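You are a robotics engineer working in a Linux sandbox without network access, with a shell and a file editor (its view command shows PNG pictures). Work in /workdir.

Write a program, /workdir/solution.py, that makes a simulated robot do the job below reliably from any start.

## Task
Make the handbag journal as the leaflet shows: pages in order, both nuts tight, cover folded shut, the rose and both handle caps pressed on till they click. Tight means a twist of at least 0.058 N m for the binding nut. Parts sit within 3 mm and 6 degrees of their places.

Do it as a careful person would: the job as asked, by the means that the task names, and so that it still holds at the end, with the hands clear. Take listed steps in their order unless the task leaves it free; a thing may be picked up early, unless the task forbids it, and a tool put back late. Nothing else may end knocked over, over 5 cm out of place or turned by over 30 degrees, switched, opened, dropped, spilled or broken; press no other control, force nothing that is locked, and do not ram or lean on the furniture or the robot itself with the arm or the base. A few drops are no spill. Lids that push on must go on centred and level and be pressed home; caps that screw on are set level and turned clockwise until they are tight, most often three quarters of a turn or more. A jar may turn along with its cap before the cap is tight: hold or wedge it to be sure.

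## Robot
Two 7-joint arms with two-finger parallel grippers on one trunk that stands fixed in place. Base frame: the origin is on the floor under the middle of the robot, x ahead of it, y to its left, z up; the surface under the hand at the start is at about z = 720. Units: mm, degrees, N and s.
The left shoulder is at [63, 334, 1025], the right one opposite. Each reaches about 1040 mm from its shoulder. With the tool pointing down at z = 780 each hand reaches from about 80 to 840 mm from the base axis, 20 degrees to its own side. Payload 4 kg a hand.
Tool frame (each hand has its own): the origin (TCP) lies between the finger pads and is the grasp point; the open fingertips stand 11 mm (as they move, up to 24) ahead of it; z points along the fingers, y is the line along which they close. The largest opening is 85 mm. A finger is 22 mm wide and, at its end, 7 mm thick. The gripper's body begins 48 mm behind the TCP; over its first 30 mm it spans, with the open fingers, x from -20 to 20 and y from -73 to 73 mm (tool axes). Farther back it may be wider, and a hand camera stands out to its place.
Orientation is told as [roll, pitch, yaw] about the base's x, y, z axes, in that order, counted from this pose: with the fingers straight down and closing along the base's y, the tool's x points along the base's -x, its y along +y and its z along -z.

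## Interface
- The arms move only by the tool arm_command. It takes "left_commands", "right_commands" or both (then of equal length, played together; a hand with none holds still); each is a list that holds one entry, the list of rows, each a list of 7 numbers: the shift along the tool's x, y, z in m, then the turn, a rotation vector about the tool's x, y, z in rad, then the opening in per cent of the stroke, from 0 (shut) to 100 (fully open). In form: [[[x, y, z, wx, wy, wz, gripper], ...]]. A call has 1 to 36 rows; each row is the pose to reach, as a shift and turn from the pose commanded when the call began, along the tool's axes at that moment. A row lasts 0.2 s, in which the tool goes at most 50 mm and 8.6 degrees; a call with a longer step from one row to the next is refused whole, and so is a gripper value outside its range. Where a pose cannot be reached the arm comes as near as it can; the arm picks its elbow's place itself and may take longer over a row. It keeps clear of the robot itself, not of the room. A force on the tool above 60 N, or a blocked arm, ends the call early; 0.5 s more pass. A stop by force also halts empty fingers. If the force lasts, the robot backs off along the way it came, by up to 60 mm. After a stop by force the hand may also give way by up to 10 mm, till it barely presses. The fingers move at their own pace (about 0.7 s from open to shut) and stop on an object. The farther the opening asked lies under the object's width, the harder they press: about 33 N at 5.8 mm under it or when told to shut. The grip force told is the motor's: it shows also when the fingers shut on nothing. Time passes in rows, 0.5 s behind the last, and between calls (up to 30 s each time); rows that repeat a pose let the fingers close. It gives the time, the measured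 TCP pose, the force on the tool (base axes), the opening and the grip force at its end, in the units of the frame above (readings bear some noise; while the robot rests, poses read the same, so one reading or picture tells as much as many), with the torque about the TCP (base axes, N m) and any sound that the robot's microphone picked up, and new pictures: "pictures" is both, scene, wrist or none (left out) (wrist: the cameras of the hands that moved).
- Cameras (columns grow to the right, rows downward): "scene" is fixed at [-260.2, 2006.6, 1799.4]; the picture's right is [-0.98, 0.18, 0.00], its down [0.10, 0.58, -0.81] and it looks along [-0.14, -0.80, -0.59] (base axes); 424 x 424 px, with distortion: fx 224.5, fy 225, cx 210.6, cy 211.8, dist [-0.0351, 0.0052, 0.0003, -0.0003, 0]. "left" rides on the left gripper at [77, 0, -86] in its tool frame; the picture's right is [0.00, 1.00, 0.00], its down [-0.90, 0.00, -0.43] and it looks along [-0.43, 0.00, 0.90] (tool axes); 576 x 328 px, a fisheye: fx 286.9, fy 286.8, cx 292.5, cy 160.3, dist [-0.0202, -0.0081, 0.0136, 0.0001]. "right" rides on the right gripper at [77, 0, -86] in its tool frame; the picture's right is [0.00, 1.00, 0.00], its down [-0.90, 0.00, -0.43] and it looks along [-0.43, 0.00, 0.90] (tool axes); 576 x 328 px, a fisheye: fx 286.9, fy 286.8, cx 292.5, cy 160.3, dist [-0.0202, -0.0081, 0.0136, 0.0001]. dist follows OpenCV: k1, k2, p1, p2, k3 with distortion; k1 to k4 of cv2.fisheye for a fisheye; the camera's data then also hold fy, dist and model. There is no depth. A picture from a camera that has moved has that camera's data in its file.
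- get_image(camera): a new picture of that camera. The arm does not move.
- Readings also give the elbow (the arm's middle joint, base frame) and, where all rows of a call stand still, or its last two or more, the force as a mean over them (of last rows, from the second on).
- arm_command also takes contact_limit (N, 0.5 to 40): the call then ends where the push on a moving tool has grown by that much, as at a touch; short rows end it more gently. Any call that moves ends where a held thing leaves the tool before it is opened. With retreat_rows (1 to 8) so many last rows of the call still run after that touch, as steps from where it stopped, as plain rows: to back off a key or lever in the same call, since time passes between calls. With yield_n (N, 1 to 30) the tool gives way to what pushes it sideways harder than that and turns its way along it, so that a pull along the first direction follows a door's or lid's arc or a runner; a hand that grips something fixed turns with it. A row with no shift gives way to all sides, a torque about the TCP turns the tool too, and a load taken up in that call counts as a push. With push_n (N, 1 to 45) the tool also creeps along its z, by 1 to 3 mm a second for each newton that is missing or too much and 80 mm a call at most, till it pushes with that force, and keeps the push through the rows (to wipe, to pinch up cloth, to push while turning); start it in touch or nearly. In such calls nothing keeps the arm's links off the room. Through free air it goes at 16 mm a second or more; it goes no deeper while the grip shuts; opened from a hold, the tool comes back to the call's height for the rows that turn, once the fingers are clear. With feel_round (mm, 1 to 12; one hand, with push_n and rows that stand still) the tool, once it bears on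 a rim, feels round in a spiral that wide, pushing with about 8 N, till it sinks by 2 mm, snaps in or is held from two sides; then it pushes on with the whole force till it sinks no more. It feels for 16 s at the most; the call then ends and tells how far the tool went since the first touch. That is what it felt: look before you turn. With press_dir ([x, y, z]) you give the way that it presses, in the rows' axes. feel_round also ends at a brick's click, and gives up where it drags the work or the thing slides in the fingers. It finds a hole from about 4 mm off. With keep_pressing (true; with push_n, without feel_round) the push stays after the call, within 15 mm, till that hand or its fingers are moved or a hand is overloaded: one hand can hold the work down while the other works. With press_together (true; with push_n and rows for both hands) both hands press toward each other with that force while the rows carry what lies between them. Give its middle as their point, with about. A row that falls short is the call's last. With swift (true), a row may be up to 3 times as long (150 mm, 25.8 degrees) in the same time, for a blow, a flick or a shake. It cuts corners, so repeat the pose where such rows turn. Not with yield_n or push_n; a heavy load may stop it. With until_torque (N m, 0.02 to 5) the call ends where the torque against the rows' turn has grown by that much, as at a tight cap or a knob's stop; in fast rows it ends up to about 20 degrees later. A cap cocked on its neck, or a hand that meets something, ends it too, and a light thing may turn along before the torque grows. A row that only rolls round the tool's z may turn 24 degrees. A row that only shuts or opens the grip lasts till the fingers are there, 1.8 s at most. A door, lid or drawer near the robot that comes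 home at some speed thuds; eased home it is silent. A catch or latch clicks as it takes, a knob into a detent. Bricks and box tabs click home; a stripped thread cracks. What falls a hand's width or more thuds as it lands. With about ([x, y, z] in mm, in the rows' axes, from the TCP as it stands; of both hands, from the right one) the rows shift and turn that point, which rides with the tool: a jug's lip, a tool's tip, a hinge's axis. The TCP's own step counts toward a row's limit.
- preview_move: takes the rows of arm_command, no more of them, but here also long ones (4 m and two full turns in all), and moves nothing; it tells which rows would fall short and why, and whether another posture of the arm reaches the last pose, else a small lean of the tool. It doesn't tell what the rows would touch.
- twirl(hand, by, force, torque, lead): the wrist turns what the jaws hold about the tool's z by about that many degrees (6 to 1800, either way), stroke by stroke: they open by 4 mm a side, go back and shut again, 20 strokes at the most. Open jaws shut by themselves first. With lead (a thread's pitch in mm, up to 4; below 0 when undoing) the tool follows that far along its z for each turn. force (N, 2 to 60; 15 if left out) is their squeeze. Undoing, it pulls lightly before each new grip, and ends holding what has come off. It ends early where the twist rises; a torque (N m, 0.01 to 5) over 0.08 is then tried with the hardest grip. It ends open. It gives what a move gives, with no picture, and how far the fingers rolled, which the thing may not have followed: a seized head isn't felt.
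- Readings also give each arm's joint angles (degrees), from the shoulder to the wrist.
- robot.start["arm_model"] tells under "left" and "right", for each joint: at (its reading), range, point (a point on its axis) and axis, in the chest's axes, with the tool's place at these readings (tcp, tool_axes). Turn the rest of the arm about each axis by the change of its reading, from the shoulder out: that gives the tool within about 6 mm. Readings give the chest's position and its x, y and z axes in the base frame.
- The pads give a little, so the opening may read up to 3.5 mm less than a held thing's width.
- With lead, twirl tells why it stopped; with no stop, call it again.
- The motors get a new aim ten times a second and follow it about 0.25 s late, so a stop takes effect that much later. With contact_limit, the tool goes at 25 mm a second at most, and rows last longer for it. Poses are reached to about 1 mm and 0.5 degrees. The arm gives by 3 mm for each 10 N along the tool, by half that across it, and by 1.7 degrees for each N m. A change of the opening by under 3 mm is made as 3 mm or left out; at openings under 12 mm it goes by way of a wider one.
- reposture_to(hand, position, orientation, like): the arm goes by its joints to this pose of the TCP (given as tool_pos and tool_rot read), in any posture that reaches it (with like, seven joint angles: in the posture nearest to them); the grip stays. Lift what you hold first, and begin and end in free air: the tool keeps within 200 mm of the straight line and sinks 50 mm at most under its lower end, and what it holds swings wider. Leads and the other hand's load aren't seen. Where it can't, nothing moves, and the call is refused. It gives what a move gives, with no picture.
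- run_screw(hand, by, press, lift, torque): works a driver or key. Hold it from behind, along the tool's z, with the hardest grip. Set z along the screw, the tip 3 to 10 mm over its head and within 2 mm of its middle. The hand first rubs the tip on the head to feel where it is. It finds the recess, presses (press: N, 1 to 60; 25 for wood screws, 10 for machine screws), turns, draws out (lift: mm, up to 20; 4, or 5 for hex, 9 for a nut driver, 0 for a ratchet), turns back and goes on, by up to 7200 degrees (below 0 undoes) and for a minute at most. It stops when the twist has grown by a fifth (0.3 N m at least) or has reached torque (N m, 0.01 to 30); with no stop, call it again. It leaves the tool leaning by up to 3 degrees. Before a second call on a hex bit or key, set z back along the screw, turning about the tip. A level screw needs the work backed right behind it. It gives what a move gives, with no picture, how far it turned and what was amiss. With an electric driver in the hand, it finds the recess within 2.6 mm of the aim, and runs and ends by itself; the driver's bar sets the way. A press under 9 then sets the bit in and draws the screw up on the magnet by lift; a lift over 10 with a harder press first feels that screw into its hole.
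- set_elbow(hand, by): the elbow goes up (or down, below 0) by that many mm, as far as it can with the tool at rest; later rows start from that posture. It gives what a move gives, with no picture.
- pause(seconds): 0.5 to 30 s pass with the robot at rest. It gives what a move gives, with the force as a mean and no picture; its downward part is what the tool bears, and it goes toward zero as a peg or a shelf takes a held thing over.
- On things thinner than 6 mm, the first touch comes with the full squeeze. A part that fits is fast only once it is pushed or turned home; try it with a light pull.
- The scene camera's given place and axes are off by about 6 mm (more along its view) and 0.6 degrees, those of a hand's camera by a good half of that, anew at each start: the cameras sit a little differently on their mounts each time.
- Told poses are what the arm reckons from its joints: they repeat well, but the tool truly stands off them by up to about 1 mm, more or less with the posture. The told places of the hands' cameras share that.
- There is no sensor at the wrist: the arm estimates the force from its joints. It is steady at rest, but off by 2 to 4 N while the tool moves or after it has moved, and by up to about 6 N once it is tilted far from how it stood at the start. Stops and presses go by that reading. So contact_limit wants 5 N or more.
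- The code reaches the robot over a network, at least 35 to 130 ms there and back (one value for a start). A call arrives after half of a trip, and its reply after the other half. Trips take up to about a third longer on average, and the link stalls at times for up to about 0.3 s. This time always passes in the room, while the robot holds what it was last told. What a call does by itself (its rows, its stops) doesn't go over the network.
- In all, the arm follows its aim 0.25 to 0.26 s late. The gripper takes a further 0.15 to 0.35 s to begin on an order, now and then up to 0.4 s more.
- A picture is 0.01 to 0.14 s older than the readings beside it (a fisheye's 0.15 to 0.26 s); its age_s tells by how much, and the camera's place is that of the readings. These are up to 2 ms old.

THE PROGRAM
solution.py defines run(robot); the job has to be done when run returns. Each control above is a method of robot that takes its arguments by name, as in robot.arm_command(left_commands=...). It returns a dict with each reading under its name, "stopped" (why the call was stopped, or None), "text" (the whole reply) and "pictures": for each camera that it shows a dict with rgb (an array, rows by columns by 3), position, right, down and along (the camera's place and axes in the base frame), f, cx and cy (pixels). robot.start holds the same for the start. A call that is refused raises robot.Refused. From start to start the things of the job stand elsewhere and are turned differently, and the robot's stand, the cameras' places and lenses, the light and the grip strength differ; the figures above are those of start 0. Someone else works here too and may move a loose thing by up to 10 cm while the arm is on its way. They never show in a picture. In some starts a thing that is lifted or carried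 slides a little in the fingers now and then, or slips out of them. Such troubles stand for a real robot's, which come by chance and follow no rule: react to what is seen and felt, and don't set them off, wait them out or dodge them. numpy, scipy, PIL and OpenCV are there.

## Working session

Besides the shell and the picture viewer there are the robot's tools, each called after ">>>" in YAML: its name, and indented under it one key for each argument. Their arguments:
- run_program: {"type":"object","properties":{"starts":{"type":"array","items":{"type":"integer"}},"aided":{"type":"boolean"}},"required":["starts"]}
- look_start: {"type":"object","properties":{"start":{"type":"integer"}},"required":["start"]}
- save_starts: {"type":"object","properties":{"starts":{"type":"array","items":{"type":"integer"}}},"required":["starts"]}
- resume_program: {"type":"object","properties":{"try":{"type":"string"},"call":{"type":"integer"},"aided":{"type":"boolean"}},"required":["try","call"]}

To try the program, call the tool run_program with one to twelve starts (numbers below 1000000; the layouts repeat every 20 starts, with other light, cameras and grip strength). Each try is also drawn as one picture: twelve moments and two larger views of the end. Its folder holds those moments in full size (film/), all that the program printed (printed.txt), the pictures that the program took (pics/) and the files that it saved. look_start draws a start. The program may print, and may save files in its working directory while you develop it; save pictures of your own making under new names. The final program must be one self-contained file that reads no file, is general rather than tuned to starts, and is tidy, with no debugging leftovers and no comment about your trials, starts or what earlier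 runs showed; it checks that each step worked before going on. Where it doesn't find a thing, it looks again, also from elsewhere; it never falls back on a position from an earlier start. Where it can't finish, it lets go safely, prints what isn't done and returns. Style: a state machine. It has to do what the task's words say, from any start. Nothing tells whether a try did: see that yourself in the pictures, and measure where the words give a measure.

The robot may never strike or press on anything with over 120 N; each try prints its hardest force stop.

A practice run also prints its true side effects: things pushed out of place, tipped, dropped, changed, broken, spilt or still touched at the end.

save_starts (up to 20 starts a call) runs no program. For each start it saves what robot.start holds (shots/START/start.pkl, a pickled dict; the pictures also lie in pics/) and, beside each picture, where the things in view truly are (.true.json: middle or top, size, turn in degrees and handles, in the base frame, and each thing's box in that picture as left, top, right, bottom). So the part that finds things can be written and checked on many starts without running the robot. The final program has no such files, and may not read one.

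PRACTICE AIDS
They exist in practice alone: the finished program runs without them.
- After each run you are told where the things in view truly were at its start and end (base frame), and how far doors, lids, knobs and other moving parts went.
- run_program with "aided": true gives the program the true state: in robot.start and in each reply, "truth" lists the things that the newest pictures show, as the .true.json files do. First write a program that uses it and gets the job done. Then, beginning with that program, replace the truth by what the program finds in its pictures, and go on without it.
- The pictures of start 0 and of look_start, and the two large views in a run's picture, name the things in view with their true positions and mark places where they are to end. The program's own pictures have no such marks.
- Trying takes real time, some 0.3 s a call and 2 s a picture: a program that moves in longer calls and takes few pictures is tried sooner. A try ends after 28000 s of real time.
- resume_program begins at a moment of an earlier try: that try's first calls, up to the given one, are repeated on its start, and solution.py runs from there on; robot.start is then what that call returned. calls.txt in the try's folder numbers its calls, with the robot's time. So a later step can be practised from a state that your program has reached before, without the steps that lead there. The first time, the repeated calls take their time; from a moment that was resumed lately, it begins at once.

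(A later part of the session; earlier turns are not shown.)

```bash
cd /workdir; ls; wc -l src/*.py; ls runs 2>/dev/null | tail -5
```

```text
__pycache__
ba.py
base.py
cal6.npy
cal6_0.npy
cal6_1.npy
cam.py
cover_ortho.png
data.py
dbg.py
dev.py
e1.py
e2.py
e3.py
e4.py
e5.py
e6.py
e7.py
ed.py
fake.py
fits.pkl
folds.py
leads.pkl
lg.sh
m1.py
m2.py
m3.py
mk.sh
mont.py
opt.py
opt_plain.py
opt_torture.py
pagecols.pkl
parts_db.py
pics
res.py
rl.py
runs
shots
solution.py
src
src_ctx10a
src_ctx11a
src_ctx11b
src_ctx3
src_ctx4
src_ctx5
src_ctx6
src_ctx7
src_ctx8a
src_ctx9a
start0
sub.py
t.py
t1.py
t10.py
t2.py
t3.py
t4.py
t5.py
t6.py
t7.py
t8.py
t9.py
t_acc.py
t_cap238.py
t_caps.py
t_col.py
t_drops.py
t_h.py
t_held.py
t_held2.py
t_held3.py
t_keep.py
t_leads.py
t_leads2.py
t_lev.py
t_pins.py
t_pins2.py
t_reach.py
t_reg.py
t_rose.py
tab.py
tr.py
view
x1.py
x2.py
   139 src/a_geom.py
    48 src/b_kit.py
   155 src/c_view.py
   138 src/d_cover.py
   184 src/e1_edges.py
   183 src/e2_parts.py
   108 src/e3_handle.py
   288 src/f_arm.py
   488 src/g_bench.py
   341 src/h_job.py
  2072 total
037_start239
037_start240
037_start243
037_start251
037_start256
Run 032: starts 200-211 unaided debug (opt_plain.py), src_ctx9a
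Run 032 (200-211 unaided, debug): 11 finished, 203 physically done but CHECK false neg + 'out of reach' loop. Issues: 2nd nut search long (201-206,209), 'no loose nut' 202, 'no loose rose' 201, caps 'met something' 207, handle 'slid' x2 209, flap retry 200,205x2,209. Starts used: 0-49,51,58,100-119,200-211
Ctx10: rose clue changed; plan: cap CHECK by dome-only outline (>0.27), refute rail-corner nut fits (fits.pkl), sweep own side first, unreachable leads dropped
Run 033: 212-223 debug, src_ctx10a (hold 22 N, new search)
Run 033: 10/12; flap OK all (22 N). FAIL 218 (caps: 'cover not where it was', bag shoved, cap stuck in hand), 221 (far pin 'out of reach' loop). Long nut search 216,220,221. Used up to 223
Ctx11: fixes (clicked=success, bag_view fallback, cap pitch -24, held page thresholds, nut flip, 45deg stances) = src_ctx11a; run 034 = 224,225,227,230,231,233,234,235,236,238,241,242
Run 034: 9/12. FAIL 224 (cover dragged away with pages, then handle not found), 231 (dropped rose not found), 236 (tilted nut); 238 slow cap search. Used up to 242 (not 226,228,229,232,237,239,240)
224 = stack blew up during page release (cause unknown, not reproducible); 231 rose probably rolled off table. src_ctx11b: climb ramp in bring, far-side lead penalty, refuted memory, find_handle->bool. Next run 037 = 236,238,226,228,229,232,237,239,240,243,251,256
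```

```bash
cd /workdir; cat src/h_job.py
```

```text
# ---------------------------------------------------------------- the job

FRONT_RISE = ((5, 5, 86), (10, 10, 82), (20, 20, 74), (30, 30, 70), (45, 45, 67), (60, 60, 64), (75, 75, 61),
              (90, 90, 58), (95, 100, 54), (98, 110, 48), (101, 120, 41))
FRONT_OVER = ((101, 130, 37), (101, 140, 34), (101, 149, 33))
FLAP_PATH = ((8, 9, 42), (16, 18, 41), (28, 31, 40), (42, 46, 39), (56, 62, 39), (70, 77, 38), (84, 92, 38),
             (93, 107, 38), (95, 120, 37), (95, 135, 37), (95, 147, 37))
STROKE_TURN, STROKES, TIGHT = 260.0, 6, 0.11
MOST_VISITS = 25


class Job(Bench):
    """One method for each state. It does one piece of work, checks it, and gives the next state."""

    def __init__(self, robot):
        super().__init__(robot)
        self.first_views = [self.left.view(), self.right.view()]
        self.missing_pages = list(PAGE_ORDER)
        self.bare_posts, self.loose_nuts, self.bare_pins = [0, 1], {}, [1, 0]

    def survey(self):
        cover, score = max(map(spot_cover, self.first_views), key=lambda find: find[1])
        if self.cover is None and score > 0.38:
            self.cover = cover
        self.right.straighten()
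        self.right.park()
        self.left.straighten()
        self.find_block(self.find_cover())
        return State.SEAT_COVER

    def seat_cover(self):
        self.find_cover()
        offset = inverse(self.seat()) @ self.cover
        if abs(offset[0, 3]) < 15 and abs(offset[1, 3]) < 7 and abs(yaw_of(offset)) < 5 and tilt_of(offset) < 2:
            self.cover = at_height(levelled(self.cover), BLOCK_Z + CARD)
            return State.CALIBRATE
        if self.clear_handle(np.inf):
            return State.SEAT_COVER
        arm = self.use(self.left)
        hold = pose(CLASP_POST + UP * (12 + finger_reach(5)), tool(0))
        by = 90 - yaw_of(self.cover) % 360
        midway = flat(self.seat()[:3, 3] - (35, 0, 0), yaw_of(self.cover) + by / 2)
        view = arm.shoot(raised(self.cover @ hold, 45), midway @ hold, self.seat() @ hold, opening=26)
        self.cover = self.fit_open(view, self.cover)
        if self.cover is None:
            raise Trouble("the cover is not where it was")
        arm.pick(self.cover, self.cover @ hold, 5, 0, clear=28, slack=3)
        arm.go(arm.putting(at_height(self.cover, 765)), step=8)
        arm.go(*(arm.putting(at_height(place, 765)) for place in (midway, self.seat())), step=20)
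        arm.go(arm.putting(raised(self.seat(), 15)), step=8, rest=3, pictures="wrist")
        held = self.fit_open(arm.view(), arm.load())
        if held is not None:
            arm.held = inverse(arm.pose) @ held
        arm.settle(arm.putting(raised(self.seat(), 8)), step=8)
        arm.touch(arm.putting(raised(self.seat(), -14)))
        self.cover = self.seat()
        arm.release(14)
        return State.SEAT_COVER

    def calibrate(self):
        if not self.calibrated:
            covers = [self.calibrate_arm(self.use(arm)) for arm in (self.right, self.left)]
            self.cover, self.right.bias = covers[1], covers[0] @ inverse(covers[1])
            self.calibrated = True
            self.find_block(self.find_cover())
            return State.SEAT_COVER
        self.cover = at_height(self.cover, self.cover_z)
        return State.STACK_PAGES

    def calibrate_arm(self, arm):
        """Feels for the cover's height, then finds the camera's errors from six pictures; gives the cover's pose."""
        centre = apply(self.cover, (10, 0, 0))
        views = [arm.shoot(arm.eased(pose(centre + shift, tool(yaw)), centre), opening=STROKE) for shift, yaw in
                 (((0, 0, 170), -90), ((0, 70, 85), -90), ((0, -70, 85), -120), ((0, 0, 85), -180),
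                  ((0, 0, 85), -260), ((-30, 30, 75), -240))]
        feeler = arm.eased(pose(centre + UP * finger_reach(0), tool(-180)), centre)
        shut = arm.shoot(raised(feeler, 12), height=800, opening=0)
        if not arm.touch(raised(feeler, -10)):
            raise Trouble("the cover was not felt", State.SEAT_COVER)
        self.cover_z = apply(arm.pose, [(x, y, finger_reach(0)) for x in (-9, 9) for y in (-4, 4)])[:, 2].min()
        arm.go(raised(arm.aim, 50), step=15)
        found = calibrate(views, shut, at_height(self.cover, self.cover_z), arm.correction)
        if found is None:
            raise Trouble("the cover's print was not found in all pictures", State.SEAT_COVER)
        arm.correction = found[0]
        return levelled(found[1])

    def stack_pages(self):
        if not self.missing_pages:
            return State.SET_NUTS
        name, level = self.missing_pages[0], PAGE_THICK * (len(PAGE_ORDER) - len(self.missing_pages) + 1)
        if not self.unchecked:
            self.lay_page(name, level)
        yaw = self.left.yaw
        stacked = any(self.page_shows(name, level, yaw + turned) for turned in (0, -50))
        self.unchecked = False
        if not stacked:
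            raise Trouble(f"the {name} page does not lie on the stack")
        self.missing_pages.pop(0)
        return State.STACK_PAGES

    def lay_page(self, name, level):
        """Takes a page by its long edges and threads it on the binding posts."""
        arm = self.use(self.left)
        if not self.colours:
            self.find_pages()
        page = self.pages.pop(name) if name in self.pages else self.find_page(name)
        seat = self.on_cover(arm, (PAGE_SEAT, 0, level))
        hold = min((pose((0, run, finger_reach(PAGE_WIDTH) - 5), tool(np.sign(run) * 90)) for run in (40, -40)),
                   key=lambda hold: arm.awkward(page @ hold) + arm.awkward(seat @ hold))
        view = arm.shoot(raised(page @ hold, 40), seat @ hold, height=800, opening=PAGE_WIDTH + 12)
        page = fit_page(view, page, (30, 30, 8, 1, 1, 30))
        if page is None or not self.may_be(name, page_colour(view, page)):
            raise Trouble(f"the {name} page is not where it was")
        page = levelled(page) if tilt_of(page) < 2.5 else page
        arm.pick(page, page @ hold, PAGE_WIDTH, PAGE_WIDTH - 2, clear=9, slack=4)
        over = BINDING_HEIGHT + PAGE_THICK - level
        for _ in range(3):
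            view = arm.shoot(arm.putting(raised(seat, over + 22)), height=810)
            page = likeliest([view], arm.slips(range(-16, 17, 4)), lambda eye: PAGE_OUTLINE, 3)
            page = fit_page(view, page, (10, 10, 3, 3, 3, 5), reach=3, least=(0.16, 0.17))
            if page is None:
                raise Trouble(f"the {name} page has slid in the fingers")
            arm.held = inverse(arm.pose) @ page
            if not self.track(arm, view):
                raise Trouble("the cover is not where it was", State.SEAT_COVER)
            seat = self.on_cover(arm, (PAGE_SEAT, 0, level))
            arm.settle(arm.putting(raised(seat, over + 4)), step=10)
            self.unchecked = True
            arm.touch(*(arm.putting(raised(seat, height)) for height in (over + 1.5, 3)))
            if arm.load()[2, 3] < seat[2, 3] + over - 3:
                arm.release(rise=30)
                return
            self.unchecked = False
        raise Trouble(f"the {name} page did not go over the posts")

    def page_shows(self, name, level, yaw):
        """Whether a picture with the hand at a yaw shows a page on the posts at a level, and not the one below."""
        view = self.look_at_cover(self.use(self.left), (PAGE_SEAT, 0, level), 135, [yaw], aside=0.25)
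        seat = self.on_cover(self.left, (PAGE_SEAT, 0, level))
        page = fit_page(view, seat, (5, 5, 5, 1, 1, 5), reach=2)
        top_two = PAGE_ORDER[:PAGE_ORDER.index(name) + 1][-2:]
        return (page is not None and (abs(page - seat)[:3, 3] < 2.5).all()
                and name in name_colours([page_colour(view, page)], self.colours, top_two))

    def nut_height(self, post):
        """The height of the nut on a binding post, or None if there is none."""
        arm = self.left
        view = self.look_at_cover(arm, BINDING_POSTS[post] + UP * NUT_LOOSE, 130, (-120, -90, -60), 0.6)
        return nut_on_post(view, self.on_cover(arm, BINDING_POSTS[post])[:3, 3])

    def set_nuts(self):
        if not self.bare_posts:
            return State.TIGHTEN_NUTS
        arm, post = self.left, self.bare_posts[0]
        self.right.park()
        seats = [(flat(BINDING_POSTS[post] + UP * NUT_LOOSE, yaw), pitch, 0)
                 for yaw in (150, 180, 210) for pitch in range(-18, 19, 6)]
        if not self.unchecked:
            self.bring(arm, NUT, self.fetch(NUT, seats), BINDING_HEIGHT, 800)
            arm.release(rise=30)
        height = self.nut_height(post)
        self.unchecked = False
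        if height is None or height > NUT_LOOSE + 2:
            raise Trouble("the nut does not sit on its post")
        self.loose_nuts[self.bare_posts.pop(0)] = 0
        return State.SET_NUTS

    def tighten_nuts(self):
        if not self.loose_nuts:
            return State.MAKE_ROOM
        arm, post = self.left, min(self.loose_nuts)
        if not self.right.pressing:
            self.hold_down(-68, 0)
        height = self.nut_height(post)
        if height is None:
            del self.loose_nuts[post]
            self.bare_posts.append(post)
            raise Trouble("a nut has come off its post", State.SET_NUTS)

        def grasp():
            foot = NUT_LOOSE - self.loose_nuts[post] * STROKE_TURN / 360 * NUT_PITCH
            upright = self.on_cover(arm, BINDING_POSTS[post] + UP * foot) @ NUT.hold(0, 0)
            return pose(upright[:3, 3], tool(arm.bearing(upright) - 180 + STROKE_TURN / 2))

        arm.travel(raised(grasp(), 12), height=800, opening=22)
        arm.settle(grasp(), step=6)
        while self.loose_nuts[post] < STROKES:
            arm.grip(NUT.squeeze)
            if arm.width < NUT.squeeze + 0.5:
                raise Trouble("the fingers did not close on the nut")
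            arm.go(raised(arm.aim, -1), loaded=True)
            stopped = arm.roll(-STROKE_TURN, loaded=True)
            self.loose_nuts[post] += 1
            arm.grip(22)
            if stopped or arm.roll(STROKE_TURN):
                raise Trouble("the wrist was stopped while it turned the nut")
            arm.settle(grasp())
        stops = 0
        for _ in range(4):
            arm.adopt(self.robot.twirl(hand=arm.name, by=720, force=15, lead=NUT_PITCH, torque=TIGHT))
            stops += "twist" in (arm.reply["stopped"] or "")
            if stops == 2:
                break
        arm.release(4, rise=30)
        height = self.nut_height(post)
        if stops < 2 or height is None or height > NUT_TIGHT + 1.5:
            raise Trouble("the nut is not tight on the pages")
        del self.loose_nuts[post]
        return State.TIGHTEN_NUTS

    def make_room(self):
        """Sees to it that nothing is in the way of the folding fingers, and that the rose is ready to be taken."""
        self.right.park()
        part, views = self.find_part(ROSE)
        u, v, _ = apply(inverse(self.cover), part[:3, 3])
        if tilt_of(part) > 10 or u < 220 and abs(v) < 30 or under_cover(self.cover, part[:3, 3], 12):
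            self.restage(ROSE, part, views)
            return State.MAKE_ROOM
        return State.MAKE_ROOM if self.clear_handle(2 - BEAD_RADIUS) else State.FOLD_FRONT

    def fold_front(self):
        self.right.park()
        arm = self.left
        if self.creased:
            arm.go(at_height(arm.aim, 880))
        self.look_at_cover(arm, (-50 * self.creased, 0, 0), 230 if self.creased else 170, (-120, -90))
        arm.travel(self.finger(arm, 190, 0, 40, STROKE, outer=False), height=arm.aim[2, 3])
        self.hold_down(-44, 25)
        self.hook_panel(arm, 0, STROKE, 175)
        self.creased = True
        self.lead_panel(arm, 0, STROKE, FRONT_RISE)
        self.hold_down(-75, 25)
        self.lead_panel(arm, 0, STROKE, FRONT_OVER)
        self.close_panel(arm, 0, STROKE, FRONT_OVER[-1], 40, (20, 34, 26))
        if not 22.5 < self.corner(arm)[2] < 27:
            raise Trouble("the front panel's eyelet did not go over the clasp post")
        arm.hold(22)
        self.folded = True
        return State.FOLD_FLAP

    def fold_flap(self):
        arm = self.right
        self.hook_panel(arm, FLAP_V, 56, -137)
        self.lead_panel(arm, FLAP_V, 56, FLAP_PATH)
        self.close_panel(arm, FLAP_V, 56, FLAP_PATH[-1], 44, (-14, -36, -33))
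        u, v, z = self.corner(arm)
        arm.go(self.finger(arm, u, v, z, lean=60), loaded=True, rest=2, pictures="wrist")
        _, score = locate([arm.view()], self.on_cover(arm), lambda eye: PRESSED_FLAP, 8, 0.5, (-2, 0, 2))
        if score < 0.25 or not 23.5 < z < 29.8:
            raise Trouble("the flap does not lie shut over the clasp post")
        arm.hold(12)
        self.left.go(moved(self.left.aim, 25 * self.cover[:3, 0] + 25 * UP), step=5)
        self.left.pressing = False
        return State.PRESS_ROSE

    def press_rose(self):
        arm = self.left
        seats = [(flat(CLASP_POST + UP * ROSE_HOME, 180), pitch, 0) for pitch in (0, -6, -12, -18)]
        self.press_on(ROSE, seats, CLASP_HEIGHT, 820)
        self.clasped = True
        arm.park()
        self.right.go(raised(self.right.aim, 25), step=5)
        self.right.pressing = False
        return State.LAY_HANDLE

    def lay_handle(self):
        arm = self.right
        view = self.bag_view()
        seat = self.on_cover(arm) @ HANDLE_SEAT
        handle = fit_handle([view], seat)
        if handle is not None and (abs(apply(handle - seat, HANDLE_ENDS)) < (3.5, 3.5, 11.5)).all():
            return State.PRESS_CAPS
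        if not self.find_handle():
            raise Trouble("the handle was not found")
        self.take_handle(seat)
        view = arm.shoot(arm.putting(raised(seat, 45)), height=CARRY_Z)
        handle = likeliest([view], arm.slips((-18, -12, -6, 0, 6, 12, 18), (-6, 0, 6)), handle_shape, 3)
        handle = fit_handle([view], handle, (5, 5, 3, 6, 6, 3))
        if handle is None:
            raise Trouble("the handle has slid in the fingers")
        arm.held = inverse(arm.pose) @ handle
        arm.go(arm.putting(raised(seat, 45)))
        arm.settle(arm.putting(raised(seat, PIN_HEIGHT + 4)), step=10)
        arm.touch(*(arm.putting(raised(seat, height)) for height in (PIN_HEIGHT + 1.5, 1.5)))
        arm.release()
        self.handle = seat
        return State.LAY_HANDLE

    def press_caps(self):
        if not self.bare_pins:
            return State.CHECK
        pin = EAR_PINS[self.bare_pins[0]]
        outward = np.sign(pin[1]) * 105
        seats = [(flat(pin + UP * CAP_HOME, outward + 90 - 90 * way), way * pitch, way * min(4, 4 - pitch / 4))
                 for way in (1, -1) for pitch in range(-24, 19, 6)]
        self.press_on(CAP, seats, PIN_HEIGHT, 805)
        self.bare_pins.pop(0)
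        return State.PRESS_CAPS

    def check(self):
        """Looks whether the bag is still shut under its rose, and both caps are on their pins."""
        arm = self.right
        self.bag_view()
        for index, pin in enumerate(EAR_PINS):
            base = self.on_cover(arm, pin)[:3, 3]
            if not any(cap_on_pin(arm.look(base, 135, [yaw], aside=0.6), base) for yaw in (-270, -250, -290)):
                self.bare_pins.append(index)
        if self.bare_pins:
            raise Trouble("a cap is not on its pin", State.PRESS_CAPS)
        return State.DONE

    def recover(self, everything=False):
        """Puts back what is held and lifts the hands clear; a hand that holds the cover down stays, till the end."""
        for arm in (self.left, self.right):
            arm.pressing &= not everything
            try:
                if not arm.pressing:
                    arm.withdraw()
            except (Trouble, self.robot.Refused):
                arm.held = None
                arm.grip(arm.width + 10)


def run(robot):
    job, state, visits = Job(robot), State.SURVEY, Counter()
    while state is not State.DONE and visits[state] < MOST_VISITS:
        visits[state] += 1
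        try:
            state = getattr(job, state.name.lower())()
        except (Trouble, robot.Refused, ValueError, cv2.error) as trouble:
            print(f"Trouble while {state.value}: {trouble}")
            job.recover()
            state = getattr(trouble, "back", None) or state
    job.recover(everything=True)
    job.left.park()
    job.right.park()
    if state is State.DONE:
        print("The journal is finished.")
    else:
        print("Not done:", ", ".join(later.value for later in list(State)[list(State).index(state):-1]))
```

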